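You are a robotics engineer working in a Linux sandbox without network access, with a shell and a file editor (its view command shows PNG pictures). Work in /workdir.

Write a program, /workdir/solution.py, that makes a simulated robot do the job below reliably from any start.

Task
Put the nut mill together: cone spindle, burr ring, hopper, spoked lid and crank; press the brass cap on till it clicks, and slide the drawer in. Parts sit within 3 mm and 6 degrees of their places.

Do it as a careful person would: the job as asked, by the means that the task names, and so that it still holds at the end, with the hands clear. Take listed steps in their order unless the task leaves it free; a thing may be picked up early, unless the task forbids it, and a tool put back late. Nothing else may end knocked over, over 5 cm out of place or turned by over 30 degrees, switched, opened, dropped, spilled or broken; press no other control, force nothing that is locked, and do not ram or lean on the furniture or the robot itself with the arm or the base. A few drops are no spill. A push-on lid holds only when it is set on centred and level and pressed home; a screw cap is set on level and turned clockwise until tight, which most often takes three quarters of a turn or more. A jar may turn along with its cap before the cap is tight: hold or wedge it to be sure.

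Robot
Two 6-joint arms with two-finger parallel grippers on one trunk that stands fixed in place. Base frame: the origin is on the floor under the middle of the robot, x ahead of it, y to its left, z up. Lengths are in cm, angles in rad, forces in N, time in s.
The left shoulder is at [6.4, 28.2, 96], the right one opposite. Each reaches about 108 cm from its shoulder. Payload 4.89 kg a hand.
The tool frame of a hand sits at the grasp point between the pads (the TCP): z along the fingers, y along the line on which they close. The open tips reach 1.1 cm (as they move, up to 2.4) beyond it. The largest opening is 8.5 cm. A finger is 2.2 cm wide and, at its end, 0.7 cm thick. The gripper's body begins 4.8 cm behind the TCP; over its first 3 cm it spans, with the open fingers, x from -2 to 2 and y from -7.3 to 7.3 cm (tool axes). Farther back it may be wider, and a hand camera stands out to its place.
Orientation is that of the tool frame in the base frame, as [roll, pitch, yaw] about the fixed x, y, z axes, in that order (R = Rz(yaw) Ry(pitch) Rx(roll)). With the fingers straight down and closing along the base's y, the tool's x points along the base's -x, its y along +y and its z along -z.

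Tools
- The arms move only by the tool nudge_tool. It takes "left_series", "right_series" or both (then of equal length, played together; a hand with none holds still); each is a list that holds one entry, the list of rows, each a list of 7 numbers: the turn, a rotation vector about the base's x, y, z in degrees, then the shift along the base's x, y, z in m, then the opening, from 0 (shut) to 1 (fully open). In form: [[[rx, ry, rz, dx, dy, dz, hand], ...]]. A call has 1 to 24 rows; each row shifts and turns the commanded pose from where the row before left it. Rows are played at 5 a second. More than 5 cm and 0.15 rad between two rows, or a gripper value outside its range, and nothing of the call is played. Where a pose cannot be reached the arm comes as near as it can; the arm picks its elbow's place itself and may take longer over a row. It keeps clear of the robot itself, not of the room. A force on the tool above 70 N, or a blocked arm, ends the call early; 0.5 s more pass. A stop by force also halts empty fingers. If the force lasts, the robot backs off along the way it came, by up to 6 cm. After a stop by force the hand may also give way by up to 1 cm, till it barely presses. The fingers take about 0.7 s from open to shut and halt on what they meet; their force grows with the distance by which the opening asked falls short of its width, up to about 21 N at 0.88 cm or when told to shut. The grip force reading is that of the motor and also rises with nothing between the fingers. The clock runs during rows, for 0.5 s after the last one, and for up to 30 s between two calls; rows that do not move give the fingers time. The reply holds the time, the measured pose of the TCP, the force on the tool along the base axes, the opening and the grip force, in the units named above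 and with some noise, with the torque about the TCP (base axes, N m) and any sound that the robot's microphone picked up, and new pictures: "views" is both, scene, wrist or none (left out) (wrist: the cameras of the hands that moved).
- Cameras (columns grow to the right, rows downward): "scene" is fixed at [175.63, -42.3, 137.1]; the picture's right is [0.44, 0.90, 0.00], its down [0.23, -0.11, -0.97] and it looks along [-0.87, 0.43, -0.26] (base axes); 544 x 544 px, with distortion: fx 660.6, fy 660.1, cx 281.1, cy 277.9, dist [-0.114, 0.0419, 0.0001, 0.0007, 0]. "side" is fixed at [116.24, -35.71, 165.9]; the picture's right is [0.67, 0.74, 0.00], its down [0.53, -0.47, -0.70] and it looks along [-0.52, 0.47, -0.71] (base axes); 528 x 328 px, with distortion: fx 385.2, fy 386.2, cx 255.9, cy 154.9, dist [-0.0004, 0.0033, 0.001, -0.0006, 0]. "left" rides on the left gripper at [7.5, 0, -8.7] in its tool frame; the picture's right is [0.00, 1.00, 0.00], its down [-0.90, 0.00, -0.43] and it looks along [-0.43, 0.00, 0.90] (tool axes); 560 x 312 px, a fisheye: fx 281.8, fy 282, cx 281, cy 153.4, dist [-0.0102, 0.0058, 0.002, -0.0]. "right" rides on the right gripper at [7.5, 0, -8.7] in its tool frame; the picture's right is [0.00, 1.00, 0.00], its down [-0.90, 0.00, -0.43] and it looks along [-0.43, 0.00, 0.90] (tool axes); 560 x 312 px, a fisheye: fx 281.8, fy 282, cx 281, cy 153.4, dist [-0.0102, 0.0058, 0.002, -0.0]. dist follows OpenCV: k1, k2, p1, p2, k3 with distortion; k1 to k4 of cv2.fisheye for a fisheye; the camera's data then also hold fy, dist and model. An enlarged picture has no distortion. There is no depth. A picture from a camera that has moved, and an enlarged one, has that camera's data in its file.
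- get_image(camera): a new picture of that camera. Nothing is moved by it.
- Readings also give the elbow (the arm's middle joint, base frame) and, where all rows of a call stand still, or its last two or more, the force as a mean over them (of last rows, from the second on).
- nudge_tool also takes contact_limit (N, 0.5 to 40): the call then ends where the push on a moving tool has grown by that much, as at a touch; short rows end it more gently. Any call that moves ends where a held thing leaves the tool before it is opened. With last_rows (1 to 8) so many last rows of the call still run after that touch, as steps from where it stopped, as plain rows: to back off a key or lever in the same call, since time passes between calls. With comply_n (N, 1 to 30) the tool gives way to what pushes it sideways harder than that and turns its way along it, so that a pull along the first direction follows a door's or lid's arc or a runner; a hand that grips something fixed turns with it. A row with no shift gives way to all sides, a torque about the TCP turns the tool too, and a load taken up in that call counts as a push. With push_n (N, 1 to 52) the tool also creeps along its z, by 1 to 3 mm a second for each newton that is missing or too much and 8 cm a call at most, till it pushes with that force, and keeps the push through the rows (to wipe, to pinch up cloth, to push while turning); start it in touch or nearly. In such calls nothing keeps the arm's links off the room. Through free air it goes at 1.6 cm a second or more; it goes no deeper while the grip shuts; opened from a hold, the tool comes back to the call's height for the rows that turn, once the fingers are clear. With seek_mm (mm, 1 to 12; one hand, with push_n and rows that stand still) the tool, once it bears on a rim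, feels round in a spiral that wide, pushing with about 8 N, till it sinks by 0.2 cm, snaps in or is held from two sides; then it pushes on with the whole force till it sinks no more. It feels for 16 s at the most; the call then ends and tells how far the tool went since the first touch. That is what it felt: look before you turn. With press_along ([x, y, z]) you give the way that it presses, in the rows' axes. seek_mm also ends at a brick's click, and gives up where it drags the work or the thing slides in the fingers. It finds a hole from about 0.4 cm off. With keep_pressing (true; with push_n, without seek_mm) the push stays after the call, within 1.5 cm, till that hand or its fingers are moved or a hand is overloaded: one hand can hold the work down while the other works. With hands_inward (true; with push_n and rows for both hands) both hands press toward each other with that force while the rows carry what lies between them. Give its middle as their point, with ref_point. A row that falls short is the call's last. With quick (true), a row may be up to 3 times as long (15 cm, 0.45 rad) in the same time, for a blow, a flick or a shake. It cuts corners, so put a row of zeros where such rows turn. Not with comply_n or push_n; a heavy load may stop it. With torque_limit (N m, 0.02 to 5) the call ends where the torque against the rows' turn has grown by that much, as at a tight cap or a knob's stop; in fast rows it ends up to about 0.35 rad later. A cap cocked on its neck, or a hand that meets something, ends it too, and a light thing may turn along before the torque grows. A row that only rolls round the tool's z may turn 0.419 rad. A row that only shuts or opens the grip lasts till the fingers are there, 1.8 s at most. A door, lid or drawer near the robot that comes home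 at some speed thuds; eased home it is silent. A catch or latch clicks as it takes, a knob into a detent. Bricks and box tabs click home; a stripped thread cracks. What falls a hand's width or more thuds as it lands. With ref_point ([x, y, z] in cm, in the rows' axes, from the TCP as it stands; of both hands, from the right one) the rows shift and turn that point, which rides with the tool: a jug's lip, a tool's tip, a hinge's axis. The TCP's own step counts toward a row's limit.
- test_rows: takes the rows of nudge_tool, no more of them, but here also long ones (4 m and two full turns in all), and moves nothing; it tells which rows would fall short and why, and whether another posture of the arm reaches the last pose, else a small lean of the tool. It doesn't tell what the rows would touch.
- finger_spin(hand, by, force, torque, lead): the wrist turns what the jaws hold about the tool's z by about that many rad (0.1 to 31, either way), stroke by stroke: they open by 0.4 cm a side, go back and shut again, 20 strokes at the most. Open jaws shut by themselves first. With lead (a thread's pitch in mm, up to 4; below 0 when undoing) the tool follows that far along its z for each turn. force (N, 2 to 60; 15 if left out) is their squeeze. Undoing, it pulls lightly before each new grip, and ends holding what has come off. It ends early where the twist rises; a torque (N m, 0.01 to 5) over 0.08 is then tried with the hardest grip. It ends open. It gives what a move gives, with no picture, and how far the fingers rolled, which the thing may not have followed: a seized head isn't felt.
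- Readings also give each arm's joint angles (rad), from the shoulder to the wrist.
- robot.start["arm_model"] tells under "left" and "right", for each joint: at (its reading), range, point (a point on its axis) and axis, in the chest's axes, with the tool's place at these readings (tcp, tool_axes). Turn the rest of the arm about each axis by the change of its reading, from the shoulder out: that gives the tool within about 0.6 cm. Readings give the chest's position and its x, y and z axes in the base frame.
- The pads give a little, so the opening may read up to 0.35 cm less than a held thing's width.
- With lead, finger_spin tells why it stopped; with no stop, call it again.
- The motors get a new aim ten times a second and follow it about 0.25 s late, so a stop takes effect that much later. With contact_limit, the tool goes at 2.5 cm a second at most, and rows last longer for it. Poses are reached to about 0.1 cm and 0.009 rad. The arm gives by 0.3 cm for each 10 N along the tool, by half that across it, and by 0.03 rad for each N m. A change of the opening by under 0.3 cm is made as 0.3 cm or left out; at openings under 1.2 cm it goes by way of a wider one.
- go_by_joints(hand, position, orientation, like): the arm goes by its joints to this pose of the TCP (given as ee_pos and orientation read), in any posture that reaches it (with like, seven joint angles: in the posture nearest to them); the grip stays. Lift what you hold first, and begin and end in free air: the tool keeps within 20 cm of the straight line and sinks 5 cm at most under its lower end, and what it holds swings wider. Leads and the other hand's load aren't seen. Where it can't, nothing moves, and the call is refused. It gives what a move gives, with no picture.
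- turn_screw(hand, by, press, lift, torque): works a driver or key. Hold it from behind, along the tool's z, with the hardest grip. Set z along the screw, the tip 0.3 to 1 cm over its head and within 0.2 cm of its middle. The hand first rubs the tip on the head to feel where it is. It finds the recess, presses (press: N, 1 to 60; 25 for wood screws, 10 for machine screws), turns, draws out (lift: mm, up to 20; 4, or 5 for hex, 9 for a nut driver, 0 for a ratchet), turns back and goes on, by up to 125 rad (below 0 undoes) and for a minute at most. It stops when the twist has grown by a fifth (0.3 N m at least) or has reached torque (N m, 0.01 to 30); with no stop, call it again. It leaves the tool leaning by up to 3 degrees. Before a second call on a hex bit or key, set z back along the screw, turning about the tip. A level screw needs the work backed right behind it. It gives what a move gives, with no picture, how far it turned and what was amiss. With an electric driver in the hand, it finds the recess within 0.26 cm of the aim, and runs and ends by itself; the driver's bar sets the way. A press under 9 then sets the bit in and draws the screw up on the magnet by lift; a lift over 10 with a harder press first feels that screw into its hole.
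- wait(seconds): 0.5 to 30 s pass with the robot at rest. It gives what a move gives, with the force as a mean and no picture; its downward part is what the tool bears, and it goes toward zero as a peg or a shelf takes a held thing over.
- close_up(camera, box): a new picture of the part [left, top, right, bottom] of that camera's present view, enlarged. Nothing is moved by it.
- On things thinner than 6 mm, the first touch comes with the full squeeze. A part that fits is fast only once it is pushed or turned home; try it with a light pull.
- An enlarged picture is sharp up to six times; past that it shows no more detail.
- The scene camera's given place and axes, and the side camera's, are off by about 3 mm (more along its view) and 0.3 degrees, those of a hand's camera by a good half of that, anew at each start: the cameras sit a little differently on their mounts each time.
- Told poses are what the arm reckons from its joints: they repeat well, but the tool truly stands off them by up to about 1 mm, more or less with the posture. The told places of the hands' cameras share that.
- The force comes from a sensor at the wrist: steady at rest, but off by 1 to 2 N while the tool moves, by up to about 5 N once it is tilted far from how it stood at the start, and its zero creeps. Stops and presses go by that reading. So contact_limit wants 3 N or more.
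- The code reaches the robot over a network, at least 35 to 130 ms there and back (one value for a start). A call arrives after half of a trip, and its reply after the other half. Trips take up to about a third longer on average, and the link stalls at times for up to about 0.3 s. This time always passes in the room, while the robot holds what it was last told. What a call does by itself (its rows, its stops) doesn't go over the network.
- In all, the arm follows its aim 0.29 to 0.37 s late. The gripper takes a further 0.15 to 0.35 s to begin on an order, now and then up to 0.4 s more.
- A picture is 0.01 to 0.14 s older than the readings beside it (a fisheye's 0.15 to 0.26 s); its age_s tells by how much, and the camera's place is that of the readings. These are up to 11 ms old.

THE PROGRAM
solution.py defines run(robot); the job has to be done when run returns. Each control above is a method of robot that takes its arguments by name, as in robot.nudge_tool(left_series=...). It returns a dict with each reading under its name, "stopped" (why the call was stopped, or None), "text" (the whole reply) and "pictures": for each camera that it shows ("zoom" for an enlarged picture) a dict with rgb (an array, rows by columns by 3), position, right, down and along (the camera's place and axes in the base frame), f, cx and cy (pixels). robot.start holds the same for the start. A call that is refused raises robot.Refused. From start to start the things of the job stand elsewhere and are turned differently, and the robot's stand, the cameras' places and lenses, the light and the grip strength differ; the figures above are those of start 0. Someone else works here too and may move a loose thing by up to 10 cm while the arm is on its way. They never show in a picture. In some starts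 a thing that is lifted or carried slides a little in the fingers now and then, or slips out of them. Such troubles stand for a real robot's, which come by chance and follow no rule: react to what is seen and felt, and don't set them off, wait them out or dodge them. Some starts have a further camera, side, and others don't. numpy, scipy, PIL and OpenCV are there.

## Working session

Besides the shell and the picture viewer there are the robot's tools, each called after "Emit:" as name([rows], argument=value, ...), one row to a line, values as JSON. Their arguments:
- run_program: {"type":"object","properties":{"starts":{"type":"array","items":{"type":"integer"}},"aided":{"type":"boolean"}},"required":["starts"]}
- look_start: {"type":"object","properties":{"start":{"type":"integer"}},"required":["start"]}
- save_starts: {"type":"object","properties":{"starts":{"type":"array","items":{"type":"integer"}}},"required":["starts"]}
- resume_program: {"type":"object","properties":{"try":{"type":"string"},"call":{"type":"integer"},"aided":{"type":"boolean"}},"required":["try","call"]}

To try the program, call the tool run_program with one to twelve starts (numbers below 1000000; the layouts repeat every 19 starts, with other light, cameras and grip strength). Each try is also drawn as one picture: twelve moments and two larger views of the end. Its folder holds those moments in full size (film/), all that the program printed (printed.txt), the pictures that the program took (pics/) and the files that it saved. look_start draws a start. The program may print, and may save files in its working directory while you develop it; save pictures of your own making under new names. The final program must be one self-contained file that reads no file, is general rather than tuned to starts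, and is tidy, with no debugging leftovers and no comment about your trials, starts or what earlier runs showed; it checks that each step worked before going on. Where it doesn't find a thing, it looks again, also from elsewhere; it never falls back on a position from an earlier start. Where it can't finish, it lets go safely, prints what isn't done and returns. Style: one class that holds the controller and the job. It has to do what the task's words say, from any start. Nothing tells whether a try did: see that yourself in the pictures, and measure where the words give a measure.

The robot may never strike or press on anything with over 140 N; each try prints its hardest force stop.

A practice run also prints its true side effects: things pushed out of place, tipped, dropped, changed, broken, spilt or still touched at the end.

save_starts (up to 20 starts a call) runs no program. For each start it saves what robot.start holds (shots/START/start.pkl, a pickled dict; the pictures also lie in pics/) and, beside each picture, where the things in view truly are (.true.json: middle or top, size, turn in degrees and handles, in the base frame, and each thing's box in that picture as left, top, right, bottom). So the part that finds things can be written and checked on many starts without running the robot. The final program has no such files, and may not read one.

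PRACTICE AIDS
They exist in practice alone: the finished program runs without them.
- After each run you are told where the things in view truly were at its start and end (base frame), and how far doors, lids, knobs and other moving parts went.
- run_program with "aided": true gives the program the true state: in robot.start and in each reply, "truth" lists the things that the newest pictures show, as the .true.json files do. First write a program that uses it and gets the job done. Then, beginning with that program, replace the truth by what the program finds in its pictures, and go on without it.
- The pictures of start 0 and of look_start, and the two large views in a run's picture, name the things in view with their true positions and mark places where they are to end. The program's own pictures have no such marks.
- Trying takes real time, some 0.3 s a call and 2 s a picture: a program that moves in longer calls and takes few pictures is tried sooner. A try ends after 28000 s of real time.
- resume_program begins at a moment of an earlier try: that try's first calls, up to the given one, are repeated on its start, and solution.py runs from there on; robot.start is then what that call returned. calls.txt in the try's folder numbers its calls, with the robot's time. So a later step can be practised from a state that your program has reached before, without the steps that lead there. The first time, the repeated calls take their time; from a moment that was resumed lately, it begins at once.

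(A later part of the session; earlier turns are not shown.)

```bash
cd /workdir && wc -l src/*.py && ls runs | tail -12
```

```text
  339 src/a_geometry.py
  311 src/b_vision.py
  126 src/c_arm.py
 1114 src/d_job.py
 1890 total
036_start147
036_start148
036_start149
036_start150
037_start10
037_start109
037_start110
037_start13
037_start2
037_start4
037_start6
037_start7
```

```bash
cd /workdir && cat src/d_job.py
```

```text
# ---------------------------------------------------------------- the job

# width: of the part between the pads. opening: on the way in and out. spots: (bearing in the
# part's frame, ahead, aside) of the grip. heights: of the pads' lowest corner, the best first.
# tilts: the cost of each tilt of the hand. frame: in which all this is given.
Grip = namedtuple("Grip", "width opening spots heights tilts frame", defaults=[np.eye(4)])
# place: in the case's frame. way: out of the seat. depth: how far out it first touches.
# clear: how far out it is free to move sideways. guide: the part it is lined up on.
Seat = namedtuple("Seat", "place yaws way depth clear guide")
Plan = namedtuple("Plan", "hand grip hold goal cost")


def tilts_near(best):
    return {tilt: ((tilt - best) / 22) ** 2 for tilt in (-25, -12, 0, 12, 25, 35, 45, 60)}


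def flipped(height):
    return shift(z=height) @ turn(y=180)


ROUND, SQUARE = range(0, 360, 15), range(0, 360, 90)
CENTRED = [(about, 0, 0) for about in ROUND]
CLEAR_OF_LUGS = [(about, 0, 0) for about in ROUND if 40 < about % 180 < 140]
ON_THE_TOP_PLATE = [(about, 0, aside) for about in (90, 270) for aside in (-4.35, 4.35)]
ON_THE_RIM = [(about, 0, aside) for about in ROUND for aside in (-4.78, 4.78)]
GRIPS = {
    "case": Grip(3.5, 5.3, ON_THE_TOP_PLATE, [7.5], tilts_near(0)),
    "spindle": Grip(1.2, 3.6, CENTRED, [8.3], tilts_near(25)),
    "ring": Grip(5.15, 7.0, CLEAR_OF_LUGS, [1.35], tilts_near(35)),
    "hopper": Grip(0.35, 2.2, ON_THE_RIM, [4.45], tilts_near(5)),
    "lid": Grip(2.6, 4.4, CENTRED, [1.3], tilts_near(25)),
    "crank": Grip(2.4, 4.0, CENTRED[2:-1], [0.18, 0.5], tilts_near(20)),
    "cap": Grip(2.1, 3.8, CENTRED, [0.25], tilts_near(25)),
    "drawer": Grip(7.2, 8.5, [(180, -x, 0) for x in (0.8, 2.4, 2.8)], [1.7], {25: 0, 30: 0.2}),
}
ASTRIDE_KNOB = Grip(3.2, 3.2, [(0, 8.4, 0), (180, -8.4, 0)], [1.2], tilts_near(35))
ON_THE_CAP = Grip(0.0, 0.0, CENTRED, [2.2], tilts_near(0))

# A part that has fallen is turned upright, by way of its side if it is upside down.
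STEEP = {tilt: (abs(tilt) / 65) ** 4 for tilt in (-90, -65, -55, -45, -30, 0, 30, 45, 55, 65, 90)}
LYING_SPINDLE = Grip(1.2, 2.6, CENTRED, [6.3, 4.8, 7.8], {45: 0.5, 55: 0.0, 65: 0.5, 75: 2.0})
ANYHOW = {tilt: ((tilt - 90) / 40) ** 2 for tilt in range(45, 136, 15)}
FROM_BELOW = {
    "ring": Grip(5.15, 7.0, CLEAR_OF_LUGS, [0.3], STEEP, flipped(2.4)),
    "hopper": Grip(6.06, 7.8, CENTRED, [4.3], STEEP, flipped(5.5)),
    "cap": Grip(2.1, 3.8, CENTRED, [0.2], STEEP, flipped(1.82)),
}
ON_ITS_SIDE = {
    "spindle": [turn(y=96.8)], "hopper": [turn(y=66)], "cap": [turn(y=90)],
    "ring": [turn(y=90) @ turn(z=roll) for roll in (0, -35, 35)],
    "crank": [turn(z=90 * side) @ turn(y=3) @ turn(x=75 * side) for side in (1, -1)],
}
LEANING = {"spindle": [turn(y=angle) for angle in (15, 25, 35, 45, 80)]}

SEATS = {
    "spindle": Seat(shift(z=5.13), SQUARE, UP, 1.35, 4.6, "case"),
    "ring": Seat(shift(z=7.3), (0, 180), UP, 1.2, 12.2, "case"),
    "hopper": Seat(shift(z=8.5), ROUND, UP, 1.2, 11.0, "ring"),
    "lid": Seat(shift(z=13.25), ROUND, UP, 5.15, 6.3, "spindle"),
    "crank": Seat(shift(z=16.1), SQUARE, UP, 2.3, 3.4, "spindle"),
    "cap": Seat(shift(z=17.52), ROUND, UP, 0.8, 2.0, "spindle"),
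    "drawer": Seat(shift(5.2, 0, 1.14), (0,), np.array([1.0, 0, 0]), 5.9, 6.4, "case"),
}
IN_THE_BLOCK = shift(z=0.5)
DRAWER_HOME = shift(0.6, 0, 0.97)
DRAWER_LANE = np.array([(x, y, z) for x in np.arange(7, 20.1, 1) for y in np.arange(-5, 5.1, 1)
                        for z in (1, 3) if x < 18.1 or z > 2 > abs(y)])

YAWS = {"case": range(0, 180, 5), "hopper": [0], "lid": range(0, 120, 6), "drawer": range(0, 360, 4),
        "crank": range(0, 360, 4), "block": range(0, 90, 6), "ring": range(0, 180, 15), "cap": [0],
        "spindle": range(0, 90, 15)}
SURVEY_PLACES = {"left": ((1, 42), (5, 26), (-4, 10)), "right": ((-2, -28), (3, -12), (-0.5, 4))}
RISK_ALLOWED = 7.0
SURELY_THERE = 0.64
SETBACKS_ALLOWED = 12


def hold_for(grip, spot, height, tilt):
    """The tool's pose in the part's frame."""
    about, ahead, aside = spot
    tip, turned = tip_reach(grip.width), hand_turn(0, tilt)
    across = np.interp(tilt, (-60, -40, -25, 25, 40, 60), (0, 0.5, 0.5, -0.5, -0.5, 0))
    bite = apply(turned, (across, 0, tip - np.interp(abs(tilt), (55, 75), (0.3, 1.0))))
    lowest = apply(turned, [(-1.1, 0, tip), (1.1, 0, tip)])[:, 2].min()
    return grip.frame @ turn(z=about) @ shift(ahead - bite[0], aside, height - lowest) @ turned


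def holds_on(grip, pose):
    """All holds of a grip, each drawn up a little if a fingertip would meet the counter, and
    their costs."""
    ways = list(product(grip.spots, grip.heights, grip.tilts))
    holds = np.array([hold_for(grip, *way) for way in ways])
    tips = [(x, y * (grip.width / 2 + 0.7), tip_reach(grip.width), 0) for x in (-1.1, 1.1) for y in (-1, 1)]
    lowest = carried(pose @ holds, np.array(tips))[..., 2].min(axis=1)
    holds[:, :3, 3] += np.outer(np.clip(COUNTER + 0.12 - lowest, 0, 0.5), pose[2, :3])
    return holds, np.array([1.5 * grip.heights.index(z) + grip.tilts[tilt] for _, z, tilt in ways])


def turning_grip(name, pose):
    """The grip by which a part that lies so is moved or turned over."""
    if name == "spindle":
        return LYING_SPINDLE._replace(tilts=ANYHOW)
    if lean(pose) > 135:
        return FROM_BELOW[name]
    return GRIPS[name]._replace(tilts=STEEP, spots=CENTRED if name == "ring" else GRIPS[name].spots)


def rests(name, leaning=False):
    """The ways in which a part can lie, each with the yaws that tell apart how it is turned."""
    ways = [(turn(), YAWS[name])]
    ways += [(turn(y=180), YAWS[name])] if name in FROM_BELOW else []
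    tipped = ON_ITS_SIDE.get(name, []) + (LEANING.get(name, []) if leaning else [])
    ways += [(turned, range(0, 360, 6)) for turned in tipped]
    return [(laid(SHAPES[name], turned), yaws) for turned, yaws in ways]


def overlap(body, others, gap=0.0):
    """Whether the (model, pose) body comes nearer than `gap` to one of the others."""
    return any(distance(*a, apply(b[1], b[0].edges[:, :3]), gap).min() < gap
               for other in others for a, b in ((body, other), (other, body)))


def from_afar(name, pose, views, others):
    """Fits a part that stands upright on the counter to the nearest of the views."""
    return fit(SHAPES[name], pose, nearest(views, pose), (0.2, 0.2, 0, 0, 0, 3), None, others)


class Setback(Exception):
    """A step went wrong and has to be tried again."""


class MillAssembler:
    def __init__(self, robot):
        self.robot = robot
        self.readings = dict(robot.start)
        self.heard = ""
        self.hand = "right"
        self.aim = self.tool()
        self.opening = FULL_OPENING
        self.camera_error = {}
        self.parts = {}
        self.clutter = cKDTree(np.zeros((1, 3)))
        self.work_area = None
        self.mounted = []
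        self.disturbed = set()
        self.last_seen = {}
        self.tried = {}
        self.put_at = {}
        self.drawer_shut = False
        self.held = None
        self.grip = None
        self.in_hand = np.eye(4)
        self.taken_from = np.eye(4)
        self.taken_by = np.eye(4)

    # ------------------------------------------------------------ moving

    def tool(self):
        pose = shift(*self.readings[self.hand + "_ee_pos"])
        angles = self.readings[self.hand + "_orientation"]
        pose[:3, :3] = Rotation.from_euler("xyz", angles).as_matrix()
        return pose

    def finger_gap(self):
        return self.readings[self.hand + "_opening"]

    def play(self, tools, **options):
        """Leads the working hand through the poses. Returns why it was stopped, if it was."""
        while len(tools):
            tools = [*straight(self.hand, self.aim, tools[0], 4.5, 8.0), *tools[1:]]
            batch, tools = tools[:24], tools[24:]
            rows = [[*turn_between(a, b), *(b - a)[:3, 3] / 100, self.opening / FULL_OPENING]
                    for a, b in zip([self.aim, *batch], batch)]
            series = {self.hand + "_series": [np.array(rows).tolist()]}
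            reply = self.robot.nudge_tool(**series, views="none", **options)
            self.readings.update(reply)
            self.heard += str(reply.get("heard", ""))
            self.aim, stopped = batch[-1], reply["stopped"]
            self.keep_track(batch, stopped)
            if self.held and (self.finger_gap() < 0.12 or "left the tool" in str(stopped)):
                name, self.held = self.held, None
                del self.parts[name]
                self.last_seen[name] = self.tool() @ self.in_hand
                raise Setback(f"the {name} slipped out of the fingers")
            if stopped or np.linalg.norm((self.aim - batch[-1])[:3, 3]) > 3:
                return stopped or "the arm fell short"
        return None

    def keep_track(self, tools, stopped):
        """Draws the aim toward the measured pose. The arm comes to rest a little off each time,
        so one reading is only half believed."""
        now = self.tool()
        if stopped:
            self.aim = min(tools, key=lambda tool: np.linalg.norm(tool[:3, 3] - now[:3, 3]))
        off = now[:3, 3] - self.aim[:3, 3]
        share = 0.5 if np.linalg.norm(off) < 0.4 else 1.0
        place = self.aim[:3, 3] + share * off
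        self.aim = turn(*share * turn_between(self.aim, now)) @ self.aim
        self.aim[:3, 3] = place

    def move(self, goal, step=1.5):
        return self.play([*straight(self.hand, self.aim, goal, step), goal])

    def feel(self, goal, step=0.1, limit=4.0):
        """A slow move that ends at a touch."""
        return self.play(straight(self.hand, self.aim, goal, step), contact_limit=limit)

    def ease(self, goal, step=0.5):
        """A slow move on which nothing should be met."""
        if self.feel(goal, step, limit=6.0):
            raise Setback("the hand met something")

    def set_fingers(self, opening):
        self.opening = opening
        self.play([self.aim] * 4)

    def bodies(self, *without):
        return [(SHAPES[name], pose) for name, pose in self.parts.items() if name not in without]

    def clearance(self, hand, tools, balls, bodies, margin):
        """For each tool pose: the room to the arm's limits, the gap to each of the bodies and
        lastly to the counter, and each ball's gap to the clutter."""
        room, _, arm = posture(hand, tools)
        balls = np.concatenate([carried(tools, balls), arm], axis=1)
        centres, radii = balls[..., :3], balls[..., 3]
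        gaps = [distance(*body, centres, radii.ravel() + margin) for body in bodies]
        gaps = (np.array(gaps + [centres[..., 2] - COUNTER]) - radii).min(axis=2)
        return room, gaps, self.clutter.query(centres, distance_upper_bound=8)[0] - radii

    def risk(self, hand, tools, balls, bodies, margin=1.5, shunned=0):
        """For each tool pose, a cost for coming near things and limits; infinite past them.
        shunned: how many of the first bodies should not even be brushed."""
        if len(tools) > 3000:
            return np.concatenate([self.risk(hand, half, balls, bodies, margin, shunned)
                                   for half in np.array_split(tools, 2)])
        fine = (posture(hand, tools)[0] >= 0) & (tools[:, 2] @ [0, 0, -12, 1] > COUNTER + 4)
        costs = np.full(len(tools), np.inf)
        room, gaps, loose = self.clearance(hand, tools[fine], balls, bodies, margin)
        cost = (np.maximum(1 - gaps / margin, 0) ** 2).sum(axis=0)
        cost += 6 * (np.maximum(1 - gaps[:shunned] / 0.7, 0) ** 2).sum(axis=0)
        crowding = np.maximum(1 - loose / (margin + 0.5), 0) ** 2
        cost += 6 * crowding.max(axis=1) + 0.1 * crowding.sum(axis=1)
        cost += 2 * np.maximum(1 - room / 4, 0) ** 2
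        cost += np.interp(gaps.min(axis=0), (-0.25, 0), (15, 0))
        costs[fine] = np.where(gaps.min(axis=0) < -0.25, np.inf, cost)
        return costs

    def room_around(self, points, names):
        gaps = [distance(SHAPES[name], self.parts[name], points, 3) for name in names]
        return np.min(gaps + [self.clutter.query(points)[0]], axis=0)

    def hazard(self, name, points):
        """How bad a place it is for the part to come down under each of the points: on other
        things, behind the case, or outside the area that the parts show to be counter."""
        ground = points * [1, 1, 0] + (COUNTER + 0.5) * UP
        inside = np.array([cv2.pointPolygonTest(self.work_area, p[:2], True) for p in ground])
        room = self.room_around(ground, set(self.parts) - {name}) - radius_of(SHAPES[name])
        behind = ground[:, 0] - self.parts["case"][0, 3]
        return (2 * np.maximum(1 - inside / 5, 0) ** 2 + 2 * np.clip(1 - room / 4, 0, 1)
                + np.maximum(behind / 8, 0) ** 2)

    def strain(self, tools):
        """The cost of passing through each tool pose, and its gap to the nearest thing."""
        balls, fall = hand_balls(self.finger_gap()), 0.0
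        if self.held:
            load = np.pad(apply(self.in_hand, SHAPES[self.held].skin), ((0, 0), (0, 1)))
            balls, load = np.vstack([balls, load]), carried(tools, load)[..., :3]
            height = np.maximum(load[..., 2].min(axis=1) - COUNTER, 0)
            fall = height / 6 + (1 + height / 10) * self.hazard(self.held, load.mean(axis=1))
        room, gaps, loose = self.clearance(self.hand, tools, balls, self.bodies(self.held), 2.5)
        gap = np.min([*gaps[:-1], 2 * gaps[-1], loose.min(axis=1) - 0.5], axis=0)
        limits = 3 * np.maximum(1 - room / 3, 0) ** 2 + 500 * (room < 0)
        return 1 + fall + limits + 8 * np.maximum(2.5 - gap, 0) ** 3, gap

    def route(self, goal):
        """A short way to the goal that is clear of everything, and low if there is a load."""
        hand, start = self.hand, self.aim
        direct = straight(hand, start, goal)
        if self.strain(direct)[0].max() < 2:
            return direct
        ends = np.array([start[:3, 3], goal[:3, 3]])
        middle = ends.mean(axis=0)
        mill = self.parts["case"][:3, 3] if "case" in self.parts else middle
        rings = [mill + compass(*ring) for ring in ((4, 120), (11, 45), (16, 40), (22, 36))]
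        places = np.vstack([ends, ends - [5, 0, 0], middle, middle + compass(10, 90), *rings,
                            (56, 25 * SIDE[hand], 0)])
        levels = [ends[:, 2].max(), *(ends[:, 2].min() + np.array([0, 4, 9, 16, 25]))]
        turns = between(hand, start, goal, (0, 0.5, 1))
        if not self.held and np.ptp(winding(hand, turns)) > 90:
            turns[1] = hand_turn(winding(hand, turns)[1], 0)
        stops = np.array([start, goal] + [shift(*([x, y, z] - tool[:3, 3])) @ tool for tool in turns
                                          for x, y, _ in places for z in levels])
        turned = np.r_[0, 1, np.repeat((0, 0.5, 1), len(places) * len(levels))]
        steps = np.c_[stops[:, :3, 3] / 3, turned * len(straight(hand, start, goal, 999))]
< truncated lines 295-797 >
...ted):list(SEATS).index(name)]
            with self.supposing({**{part: case @ SEATS[part].place for part in earlier}, **changed}):
                if "crank" in earlier and "crank" not in changed:
                    del self.parts["crank"]
                cost = max(cost, self.plan_mount(name).cost)
                if name == "drawer":
                    self.parts[name] = case @ SEATS[name].place
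                    cost = max(cost, self.plan_push().cost)
            if cost > RISK_ALLOWED:
                steps.sort(key=lambda step: step != name)
                break
        return cost

    def choose_stand(self):
        """A plan to drag the case a little so that every part can be brought to it, the drawer
        too. None if it stands well enough as it is."""
        case = self.parts["case"]
        loose = [name for name in self.parts if name != "case"]
        steps = [name for name in SEATS if lean(self.parts[name]) < 30][::-1]
        walls = np.vstack([square(6.4, 0.7), square(6.1, 4), square(6.1, 8)])[:, :3]
        room = min(self.room_around(apply(case, walls), loose).min() - 0.2, 1.5)
        shifts = [(0, 0, 0)] + [*compass(2.5, 45), *compass(4.5, 45)]
        changes = sorted(((by, yaw) for by in shifts for yaw in range(-170, 180, 10)),
                         key=lambda c: np.linalg.norm(c[0]) + 0.3 * c[0][0] + abs(c[1]) / 10)
        options = []
        for change in changes:
            by, yaw = change
            way = [shift(*t * np.array(by)) @ case @ turn(z=t * yaw) for t in np.linspace(1, 0, 7)]
            stays = change is changes[0]
            lane = self.room_around(apply(way[0], DRAWER_LANE), {"block"} & set(loose)).min()
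            if lane < (0.7 if stays else 1.5):
                continue
            if min(self.room_around(apply(pose, walls), loose).min() for pose in way) < room:
                continue
            plan = None if stays else self.plan("case", GRIPS["case"], way[:1])
            cost = 0.0 if stays else plan.cost
            if cost <= RISK_ALLOWED:
                cost = self.foresee({"case": way[0]}, steps)
                options.append((cost, plan))
            if cost <= RISK_ALLOWED - (0 if stays else 1.5):
                break
        return min(options, key=lambda option: option[0], default=(0, None))[1]

    def drag_case(self, plan):
        """The case lags behind the hand as it turns, so it is measured on the way."""
        self.grasp("case", plan)
        with self.noting_setbacks():
            for _ in range(3):
                goal = plan.goal @ inverse(self.in_hand)
                self.play([*straight(self.hand, self.aim, goal, 0.3, 2.0), goal])
                pose = self.measure("case", self.view_of("case"), (0.5, 0.5, 0.1, 0, 0, 8))
                self.in_hand = inverse(self.tool()) @ pose
                if np.linalg.norm(turn_between(pose, plan.goal)) < 1.5:
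                    break
        self.held = "case"
        self.let_go()
        self.parts["case"] = upright(self.parts["case"])
        self.sight_case()

    def lookout(self, name, tool, back):
        """The tool's pose at the seat, drawn out and back to see past its load."""
        seat = SEATS[name]
        out = self.parts["case"][:3, :3] @ (seat.clear * seat.way + (1 - seat.way[2]) * np.r_[2, 0, 3])
        return shift(*(out - back * np.cross(UP, tool[:3, 1]) * seat.way[2])) @ tool

    def best_lookout(self, name, tool):
        guide, balls = SEATS[name].guide, hand_balls(self.finger_gap())
        marks = apply(self.parts[guide], SHAPES[guide].edges[:, :3])
        marks = marks[marks[:, 2] > marks[:, 2].max() - 2.5]
        options = []
        for rank, back in enumerate([*range(2, 11), -2, -4]):
            stand = self.lookout(name, tool, back)
            load, fingers = (SHAPES[name], stand @ self.in_hand), carried(stand[None], balls[:-7])[0]
            eye = (stand @ CAMERA)[:3, 3]
            seen = [unhidden(marks + 0.5 * way, eye, [load], fingers) for way in np.eye(3) - 0.5]
            in_view = np.abs(unit(apply(inverse(stand @ CAMERA), marks))[:, 1]) < 0.48
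            cost = self.risk(self.hand, stand[None], balls, self.bodies(name))[0]
            options.append((cost + 0.1 * rank - 3 * np.mean(seen * in_view), rank, stand))
        return min(options)[2]

    def way_in(self, name, tool):
        seat = SEATS[name]
        out = self.parts["case"][:3, :3] @ seat.way
        tools = [shift(*out * d) @ tool for d in np.linspace(0, seat.clear, 4)]
        return tools + [self.lookout(name, tool, 6)]

    def goals(self, name):
        """The poses in which the part is seated."""
        seat, base = SEATS[name], self.parts["case"].copy()
        if seat.guide == "spindle":
            top = apply(self.parts["spindle"], (0, 0, 12.8))
            base = shift(*top[:2], base[2, 3]) @ turn(z=bearing(self.parts["spindle"][:3, 0]))
        elif seat.guide == "ring":
            base[:2, 3] = apply(self.parts["ring"], (0, 0, 2.4))[:2]
        return [base @ seat.place @ turn(z=yaw) for yaw in seat.yaws]

    def plan_seating(self, name, later=0.0):
        grip = LYING_SPINDLE if name == "spindle" and lean(self.parts[name]) > 30 else GRIPS[name]
        return self.plan(name, grip, self.goals(name), lambda tool: self.way_in(name, tool), later)

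    def plan_mount(self, name):
        """The crank has to point where it leaves room for the last steps."""
        if name != "crank":
            return self.plan_seating(name)
        steps = [step for step in ("drawer", "cap") if step in self.parts]
        risks = [[self.foresee({name: goal}, steps)] for goal in self.goals(name)]
        return self.plan_seating(name, np.clip(np.array(risks) - 3, 0, 50))

    def plan_push(self):
        return self.plan("drawer", ASTRIDE_KNOB, [self.parts["case"] @ shift(x=-1.3) @ DRAWER_HOME])

    def sight_spindle(self):
        """Measures the spindle's top, which has some play and may have turned."""
        view = self.zoom(apply(self.parts["spindle"] @ shift(z=12.9), compass(1.4, 45)))
        for spread in (0.2, 0.06):
            top = self.parts["spindle"] @ shift(z=12.4)
            self.sight_mill("spindle", view, (spread, spread, 0.03, 0.3, 0.3, 90 * spread), top)

    def line_up(self, name, goal):
        """Holds the load next to its seat and measures both. Returns the pose that seats it."""
        guide = SEATS[name].guide
        for _ in range(3):
            self.travel(self.best_lookout(name, goal @ inverse(self.in_hand)))
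            self.measure_load()
            if guide == "spindle":
                self.sight_spindle()
            else:
                self.sight_case()
            if guide == "ring":
                self.sight_mill("ring", self.view_of("ring"), (0.06, 0.06, 0.02, 0, 0, 1))
            balls = hand_balls(self.finger_gap()) - [0, 0, 0, 0.3]
            others, options = self.bodies(name), []
            for pose in self.goals(name):
                way = np.array(self.way_in(name, pose @ inverse(self.in_hand))[:-1])
                swing = np.linalg.norm(turn_between(self.parts[name], pose))
                options.append((self.risk(self.hand, way, balls, others).max() + swing / 10, swing, pose))
            cost, swing, goal = min(options, key=lambda option: option[0])
            if np.isfinite(cost) and swing < 12:
                return goal
        raise Setback(f"the {name} cannot be lined up with its seat")

    def make_room(self, name, cost):
        """Moves away a loose part that lies close to this one, if that lowers the cost of moving
        this one. Returns whether it did."""
        skin = apply(self.parts[name], SHAPES[name].skin)
        for other in sorted(set(SEATS) - {name, *self.mounted}):
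            if distance(SHAPES[other], self.parts[other], skin, 4).min() < 4:
                plan = self.plan_relay(other)
                with self.supposing({other: plan.goal}):
                    pays = max(plan.cost, self.plan_relay(name).cost) + 4 < cost
                if pays:
                    self.relay(other, plan)
                    return True
        return False

    def make_ready(self, name):
        """Moves a part or turns it over if it lies so that it cannot well be mounted."""
        for _ in range(6):
            lying = lean(self.parts[name]) > 30
            cost = np.inf if lying and name != "spindle" else self.plan_seating(name).cost
            if cost <= RISK_ALLOWED or (name == "spindle" and not lying):
                return
            relay = self.plan_relay(name)
            if min(cost, relay.cost) > 2.5 * RISK_ALLOWED and self.make_room(name, relay.cost):
                continue
            with self.supposing({name: relay.goal}):
                pays = max(relay.cost + 3, self.plan_seating(name).cost + 1) < cost
            if not pays and not (lying and np.isinf(cost)):
                return
            self.relay(name, relay)
        raise Setback(f"the {name} cannot be got into a good grip")

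    def mount(self, name):
        """Takes the part, lines it up with its seat, eases it in and lets go."""
        self.make_ready(name)
        seat, plan = SEATS[name], self.plan_mount(name)
        self.pick_up(name, plan)
        goal = self.line_up(name, plan.goal)
        out = self.parts["case"][:3, :3] @ seat.way
        self.heard = ""
        try:
            for height in (seat.clear, seat.depth + 0.7, seat.depth + 0.4):
                self.ease(shift(*out * height) @ goal @ inverse(self.in_hand))
            if not self.insert(goal, out, 2.0 if name == "drawer" else 0.35):
                raise Setback(f"the {name} does not go in")
        except Setback:
            if self.held:
                self.feel(shift(*out * seat.clear) @ goal @ inverse(self.in_hand), 0.5, 10)
            raise
        if name == "cap":
            self.press()
            with self.noting_setbacks():
                self.centre_top()
        self.let_go()

    def clicked(self):
        return "snap" in self.heard or "click" in self.heard

    def press(self):
        for force in (10, 15, 22, 30):
            if not self.clicked():
                self.play([self.aim] * 8, push_n=force, press_along=[0, 0, -1])
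        self.move(shift(z=0.25) @ self.aim, 0.1)

    def centre_top(self):
        """The crank's weight leans the spindle to the end of its play, so the cap is drawn a
        little past the mill's axis, to the other side."""
        self.measure_load()
        self.sight_case()
        wanted = self.parts["case"][:2, 3] - 0.28 * self.parts["crank"][:2, 0]
        self.feel(shift(*wanted - self.parts["cap"][:2, 3]) @ self.aim, 0.05)

    def press_cap_home(self):
        """Presses on the cap's top with the shut fingers."""
        self.reach("cap", self.plan("cap", ON_THE_CAP, [self.parts["cap"]]))
        self.feel(shift(z=-1.5) @ self.aim)
        self.press()
        self.withdraw()

    def inspect(self, name, spread):
        """Measures the case and then a part on it, along the case's axes."""
        self.sight_case()
        frame = shift(*self.parts[name][:3, 3]) @ turn(z=bearing(self.parts["case"][:3, 0]))
        self.parts[name] = self.measure(name, self.view_of(name), spread, frame)

    def off_place(self, name, place):
        return inverse(self.parts["case"] @ place) @ self.parts[name]

    def seated(self, name):
        """Whether the part was last seen in its seat. The cap and the drawer have yet to go home."""
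        off = self.off_place(name, SEATS[name].place)
        slack = {"cap": (0.5, 0.5, 1.0), "drawer": (5.0, 0.5, 0.5)}.get(name, (0.45, 0.45, 0.3))
        return (np.abs(off[:3, 3]) < slack).all() and lean(off) < 8

    def install(self, name):
        """Mounts a part until it is seen to sit in its place."""
        for _ in range(3):
            if not self.seated(name):
                self.mount(name)
                if name != "drawer":
                    self.inspect(name, (0.15, 0.15, 0.12, 1.5, 1.5, 2))
                if name == "lid":
                    self.sight_spindle()
        if not self.seated(name):
            raise Setback(f"the {name} does not sit in its place")
        if name == "cap" and not self.clicked():
            self.press_cap_home()
        self.mounted.append(name)

    def shut_drawer(self):
        """Pushes on the drawer's front, with a fingertip on either side of its knob."""
        for force in (6, 10, 15):
            self.reach("drawer", self.plan_push())
            home, out = self.parts["case"] @ DRAWER_HOME, self.parts["case"][:3, 0]
            left = (self.parts["drawer"] - home)[:3, 3] @ out
            self.feel(shift(*out * -(left + 2.2)) @ self.aim, 0.12, force)
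            tips = apply(self.tool(), [(x, 0, tip_reach(self.finger_gap())) for x in (-1, 1)])
            left = apply(inverse(home @ DRAWER_KNOB), tips)[:, 2].min()
            self.parts["drawer"] = shift(*out * left) @ home
            self.move(shift(*out * 0.8) @ self.aim, 0.4)
            self.withdraw()
            self.inspect("drawer", (0.1, 0.05, 0.02, 0, 0, 0.5))
            if self.off_place("drawer", DRAWER_HOME)[0, 3] < 0.2:
                self.drawer_shut = True
                return
        raise Setback("the drawer does not shut")

    def work(self):
        """Takes stock and does the steps that are left."""
        self.take_stock()
        if not self.mounted:
            self.find_front()
            for _ in range(3):
                plan = self.choose_stand()
                if plan is None:
                    break
                self.drag_case(plan)
        for name in SEATS:
            if name not in self.mounted:
                self.install(name)
        self.shut_drawer()

    def recover(self):
        """Draws an empty hand up. A load is put back where it was taken from, or if there is no
        way to that place, it is set down on what lies below it."""
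        if not self.held:
            self.feel(shift(z=5) @ self.aim, 0.5, 10)
        for _ in range(3):
            if self.held:
                with self.noting_setbacks():
                    self.put_back()
        if self.held:
            self.feel(shift(z=COUNTER - self.aim[2, 3]) @ self.aim, 0.3)
            self.let_go()

    @contextmanager
    def noting_setbacks(self):
        try:
            yield
        except (Setback, self.robot.Refused) as setback:
            print(f"Setback: {setback}.")

    def assemble(self):
        for _ in range(SETBACKS_ALLOWED):
            with self.noting_setbacks():
                self.work()
                break
            with self.noting_setbacks():
                self.recover()
        with self.noting_setbacks():
            self.park()
        if not self.drawer_shut:
            left = [f"mounting the {name}" for name in SEATS if name not in self.mounted]
            print("Not done:", ", ".join(left + ["shutting the drawer"]))


def run(robot):
    MillAssembler(robot).assemble()
```

```bash
cd /workdir && sed -n 290,560p src/d_job.py
```

```text
            turns[1] = hand_turn(winding(hand, turns)[1], 0)
        stops = np.array([start, goal] + [shift(*([x, y, z] - tool[:3, 3])) @ tool for tool in turns
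                                          for x, y, _ in places for z in levels])
        turned = np.r_[0, 1, np.repeat((0, 0.5, 1), len(places) * len(levels))]
        steps = np.c_[stops[:, :3, 3] / 3, turned * len(straight(hand, start, goal, 999))]
        legs = cheapest_way(steps, self.strain(stops)[0],
                            lambda i, j: self.strain(straight(hand, stops[i], stops[j]))[0].sum())
        return np.concatenate([straight(hand, stops[i], stops[j]) for i, j in legs])

    def travel(self, goal):
        """Follows a route to the goal; slowly and by feel where it comes near something."""
        route = self.route(goal)
        if posture(self.hand, route)[0][2:].min(initial=0) < -1:
            raise Setback("there is no way within the arm's reach")
        near = self.strain(route)[1] < 1.2
        near[1:] |= near[:-1].copy()
        for part in np.split(np.arange(len(route)), np.flatnonzero(np.diff(near)) + 1):
            tools, caution = [*route[part], route[part[-1]]], {}
            if near[part[0]]:
                legs = zip([self.aim, *tools], tools)
                tools = np.concatenate([straight(self.hand, *leg, 0.5, 3) for leg in legs])
                caution = {"contact_limit": 8.0}
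            if self.play(tools, **caution):
                raise Setback("the arm was stopped on its way")

    def park(self):
        self.travel(shift(38, 48 * SIDE[self.hand], 124) @ hand_turn(180, 0))

    def use(self, hand):
        """Makes this the working hand, with the other one out of its way."""
        if hand != self.hand:
            self.park()
            self.hand = hand
            self.aim = self.tool()
            self.opening = min(self.finger_gap(), FULL_OPENING)

    # ------------------------------------------------------------ looking

    def picture(self, frame):
        """An enlarged view of that box of the working hand's camera."""
        self.readings.update(self.robot.close_up(camera=self.hand, box=frame))
        picture, tool = self.readings["pictures"]["zoom"], self.tool()
        camera = tool @ self.camera_error.get(self.hand, np.eye(4)) @ CAMERA
        axes = np.c_[picture["right"], picture["down"], picture["along"]]
        camera[:3, :3] = Rotation.from_matrix(axes).as_matrix()
        if self.held:
            self.parts[self.held] = tool @ self.in_hand
        return View(picture, camera, carried(tool[None], hand_balls(self.finger_gap()))[0])

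    def zoom(self, points):
        """An enlarged view of the points, placed by a rough model of the fisheye."""
        lens = self.robot.start["pictures"][self.hand]
        size = np.array(lens["rgb"].shape[1::-1])
        local = apply(inverse(self.tool() @ CAMERA), points)
        angle = np.arctan2(np.linalg.norm(local[:, :2], axis=1), local[:, 2])
        pixels = [lens["cx"], lens["cy"]] + lens["f"] * angle[:, None] * unit(local[:, :2])
        low, high = np.clip([pixels.min(axis=0), pixels.max(axis=0)], 0, size)
        half = np.clip(0.5 * (high - low).max() + 12, 47, size.min() / 2)
        middle = np.clip((low + high) / 2, half, size - half)
        return self.picture([int(round(v)) for v in (*(middle - half), *(middle + half))])

    def view_of(self, name):
        return self.zoom(apply(self.parts[name], SHAPES[name].edges[:, :3]))

    def calibrate(self):
        """Finds how far the camera is off its told place, from how it sees the fingers."""
        errors = []
        for opening in (2.0, 3.0, 4.2):
            self.set_fingers(opening)
            model, tool = pads(self.finger_gap(), tip_reach(self.finger_gap())), self.tool()
            view = self.zoom(apply(tool, model.edges[:, :3]))
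            view.balls = view.balls[:0]
            found = fit(model, tool, [view], (0.18, 0.18, 0.18, 0, 0, 0))
            errors.append((inverse(found.pose) @ tool)[:3, 3] * (found.support > 0.5))
        self.camera_error[self.hand] = shift(*np.median(errors, axis=0))

    def survey(self):
        """Overlapping views from above, with one hand after the other."""
        views = []
        for hand in sorted(SIDE, key=lambda hand: hand == self.hand):
            self.use(hand)
            places = SURVEY_PLACES[hand]
            for x, heading, tilt in ((52, 60, 25.5), (67, 60, 25.5), (82, 55, 25.5), (94, 30, 35)):
                places = places[::-1]
                for dx, y in places:
                    turned = hand_turn(-SIDE[hand] * heading, tilt)
                    tool = shift(x + dx, y, COUNTER + 40) @ turned @ shift(*-CAMERA[:3, 3])
                    if posture(hand, tool[None])[0][0] > 0:
                        self.travel(tool)
                        if hand not in self.camera_error:
                            self.calibrate()
                        if self.opening < FULL_OPENING:
                            self.set_fingers(FULL_OPENING)
                        views.append(self.picture([128, 0, 434, 306]))
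        return views

    def find_case(self, views):
        """Forgets the loose parts and finds the case. What is mounted on it goes along."""
        model, before = SHAPES["case"], self.parts.get("case")
        layer = fuser([flatten(view, []) for view in views])
        leads, load = search(layer, model, np.eye(4), YAWS["case"], 3, before), {}
        if self.mounted:
            load = {name: inverse(before) @ self.parts[name] for name in self.mounted}
            leads = [before] + [pose @ turn(z=90 * round(bearing((inverse(pose) @ before)[:3, 0]) / 90))
                                for pose in leads]
        case, support = min((from_afar("case", pose, views, [(SHAPES[n], pose @ load[n]) for n in load])
                             for pose in leads), key=by_support)
        if support < 0.5:
            raise Setback("the case is not to be seen")
        self.parts = {"case": case, **{name: case @ load[name] for name in load}}

    def take_stock(self):
        """Finds the case, the loose parts and whatever else stands on the counter."""
        views = self.survey()
        self.last_seen.update(self.parts)
        self.find_case(views)
        flat_views = [flatten(view, self.bodies()) for view in views]
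        layer = fuser(flat_views)
        for name in YAWS:
            if name not in (*self.parts, *self.disturbed, "spindle"):
                for pose in search(layer, SHAPES[name], np.eye(4), YAWS[name]):
                    found = from_afar(name, pose, views, self.bodies())
                    if found.support > 0.58 and not overlap((SHAPES[name], pose), self.bodies()):
                        self.parts[name] = found.pose
                        break
        if "block" in self.parts and "spindle" not in self.disturbed:
            self.parts.setdefault("spindle", self.parts["block"] @ IN_THE_BLOCK)
        if self.work_area is None:
            points = [apply(pose, model.skin)[:, :2] for model, pose in self.bodies()]
            self.work_area = cv2.convexHull(np.float32(np.vstack(points)))
        points = raised_points(flat_views, layer)
        self.map_clutter(points)
        for name in SEATS:
            if name not in self.parts:
                self.find_lost(name, views, layer)
                self.map_clutter(points)

    def map_clutter(self, points):
        """What stands up from the counter and is not a known part is taken to be solid."""
        for model, pose in self.bodies():
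            points = points[solid_distance(model.bounds, apply(inverse(pose), points)) > 1.5]
        columns = np.vstack([solid_things(points) - drop * UP for drop in range(13)])
        self.clutter = cKDTree(np.unique(columns[columns[:, 2] > COUNTER], axis=0))

    def match(self, name, pose, views, spread):
        """Fits a part that may lie in any way. Its colours count toward the support."""
        model, others = SHAPES[name], self.bodies(name)
        frame = shift(*apply(pose, middle_of(model))) @ turn(z=bearing(pose[:3, 2]))
        found = fit(model, pose, views, spread, frame, others)
        if overlap((model, found.pose), others, -0.4):
            return Fit(found.pose, 0.0)
        paint = paint_likeness(model, found.pose, views, others) or 0.0
        return Fit(found.pose, found.support * (0.6 + 0.4 * paint))

    def fallen(self, name, pose):
        """Where a part would come to rest if it sank straight down from that pose."""
        model, others = SHAPES[name], self.bodies(name)
        height = apply(pose, model.skin)[:, 2].min() - COUNTER
        way = raised(pose, *np.linspace(0, -height, int(abs(height) / 0.2) + 2))
        return next((pose for pose in way if overlap((model, pose), others, -0.1)), way[-1])

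    def leads(self, name, layer):
        """Poses in which a lost part may be: on the counter, on something low, or in a seat."""
        model, last = SHAPES[name], self.last_seen.get(name)
        leads = [pose for way in rests(name, True) for pose in search(layer, model, *way, 3, last)]
        leads += [self.fallen(name, shift(z=2.5) @ pose) for pose in leads
                  if overlap((model, pose), self.bodies(), -0.3)]
        if last is not None:
            leads.append(self.fallen(name, upright(last) if lean(last) < 25 else last))
        if name == self.next_part():
            leads.append(self.parts["case"] @ SEATS[name].place)
        if name == "spindle" and "block" in self.parts:
            leads.append(self.parts["block"] @ IN_THE_BLOCK)
        return leads

    def find_lost(self, name, views, layer):
        """Looks closely at the places where the part seems likeliest to lie."""
        model, tried, best = SHAPES[name], [], Fit(np.eye(4), 0.0)
        leads = [self.match(name, pose, nearest(views, pose), (0.2, 0.2, 0.1, 3, 3, 3))
                 for pose in self.leads(name, layer)]
        for pose, support in sorted(leads, key=by_support):
            if len(tried) == 4 or best.support > max(support + 0.05, SURELY_THERE):
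                break
            place = apply(pose, middle_of(model))
            if all(np.linalg.norm((place - other)[:2]) > 2 for other in tried):
                tried.append(place)
                best = min(best, self.examine(name, pose), key=by_support)
        if best.support < SURELY_THERE:
            raise Setback(f"the {name} is not to be seen")
        self.parts[name] = best.pose

    def examine(self, name, guess):
        """Fits the part, in all the ways it can lie, to views of that place from several sides."""
        model, others, views = SHAPES[name], self.bodies(name), []
        self.parts[name], place = guess, apply(guess, middle_of(model))
        rings = (7, 18), (12, 18), (8, 26), (14, 32)
        eyes = np.vstack([place + compass(radius, 30) + height * UP for radius, height in rings])
        seen = np.array([unhidden(apply(guess, model.skin), eye, others).mean() for eye in eyes])
        eyes = eyes[seen > 0.8 * seen.max()]
        while len(eyes) and len(views) < 3 and self.vantage(eyes, place):
            views.append(self.zoom(place + compass(radius_of(model) + 1.5, 45)))
            eyes = eyes[np.linalg.norm((eyes - views[-1].camera[:3, 3])[:, :2], axis=1) > 9]
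        del self.parts[name]
        if not views:
            return Fit(guess, 0.0)
        seeds = [shift(*place[:2], COUNTER) @ turn(z=yaw) @ rest for rest, yaws in rests(name)
                 for yaw in yaws[::max(1, len(yaws) // 12)]]
        rough = sorted((self.match(name, seed, views, (0.6, 0.6, 0.05, 0, 0, 8)) for seed in seeds),
                       key=by_support)
        rocked = sorted((self.match(name, guess @ turn(*by), views, (0.4, 0.4, 0.3, 3, 3, 4))
                         for by in [(0, 0, 0), *compass(10, 60)]), key=by_support)
        rough = rocked[:2] + rough[:4]
        pose = min((self.match(name, pose, views, (0.1, 0.1, 0.1, 6, 4, 3)) for pose, _ in rough),
                   key=by_support).pose
        verdicts = [self.match(name, pose, [view], (0.06, 0.06, 0.06, 0, 0, 0)) for view in views]
        return Fit(pose, np.median([verdict.support for verdict in verdicts]))

    def vantage(self, eyes, point):
        """Takes a hand's camera to the handiest of the places, with the point in its view.
        Returns whether one of them can be reached safely."""
        options = []
        tools = np.array([shift(*eye) @ hand_turn(heading, tilt) @ shift(*-CAMERA[:3, 3])
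                          for eye in eyes for heading in ROUND for tilt in (0, 25, 45, 60)])
        seen = unit(np.array([apply(inverse(tool @ CAMERA), point) for tool in tools]))
        off = np.hypot(seen[:, 0] / 0.5, (seen[:, 1] + 0.1) / 0.25)
        tools, off = tools[off < 1], off[off < 1]
        liking = 0.3 * off ** 2 + np.linalg.norm(tools[:, :3, 3] - point, axis=1) / 15
        for hand in SIDE:
            balls = np.vstack([hand_balls(FULL_OPENING), hand_balls(self.readings[hand + "_opening"])])
            cost = self.risk(hand, tools, balls + [0, 0, 0, 0.7], self.bodies(), 2.5)
            swing = winding(hand, tools) - winding(hand, self.aim[None])
            cost += liking + (np.abs(swing) / 150 if hand == self.hand else 1.5)
            options.append((cost.min(), hand, tools[cost.argmin()]))
        cost, hand, tool = min(options, key=lambda option: option[0])
        if cost > RISK_ALLOWED + 3:
            return False
        self.use(hand)
        self.travel(tool)
        if self.opening < FULL_OPENING:
            self.set_fingers(FULL_OPENING)
        return True

    def measure(self, name, view, spread, frame=None, slides=()):
        """Fits a part to the view, starting from where it is thought to be. A loose part that
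        does not fit well there is looked for after each of the slides, and then farther off."""
        pose, model, others = self.parts[name], SHAPES[name], self.bodies(name)
        frame = shift(*pose[:3, 3]) if frame is None else frame
        found = fit(model, pose, [view], spread, frame, others)
        for slide in slides:
            if found.support < 0.95:
                slid = fit(model, slide @ pose, [view], spread, frame, others)
                found = slid if slid.support > found.support + 0.04 else found
        if found.support < 0.7 and name not in self.mounted:
            wider = fit(model, pose, [view], 3 * np.array(spread), frame, others)
            found = wider if wider.support > max(found.support + 0.08, 0.7) else found
        if found.support < 0.55:
            self.disturbed.add(name)
            raise Setback(f"the {name} is not where it was")
        if name == "ring":  # One lug's far edge fits the other edge of the model's nearly as well.
            found = fit(model, found.pose, [view], (0.02, 0.02, 0.02, 0, 0, 18), None, others)
        return found.pose

    def shift_mill(self, motion):
        self.parts.update({part: motion @ self.parts[part] for part in ("case", *self.mounted)})

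    def sight_mill(self, name, view, spread, frame=None):
        """Measures a part of the mill. The rest of it is taken to be off by as much."""
        pose = self.measure(name, view, spread, frame)
        motion = pose @ inverse(self.parts[name])
        if name != "case":
            point = (pose if frame is None else frame)[:3, 3]
```

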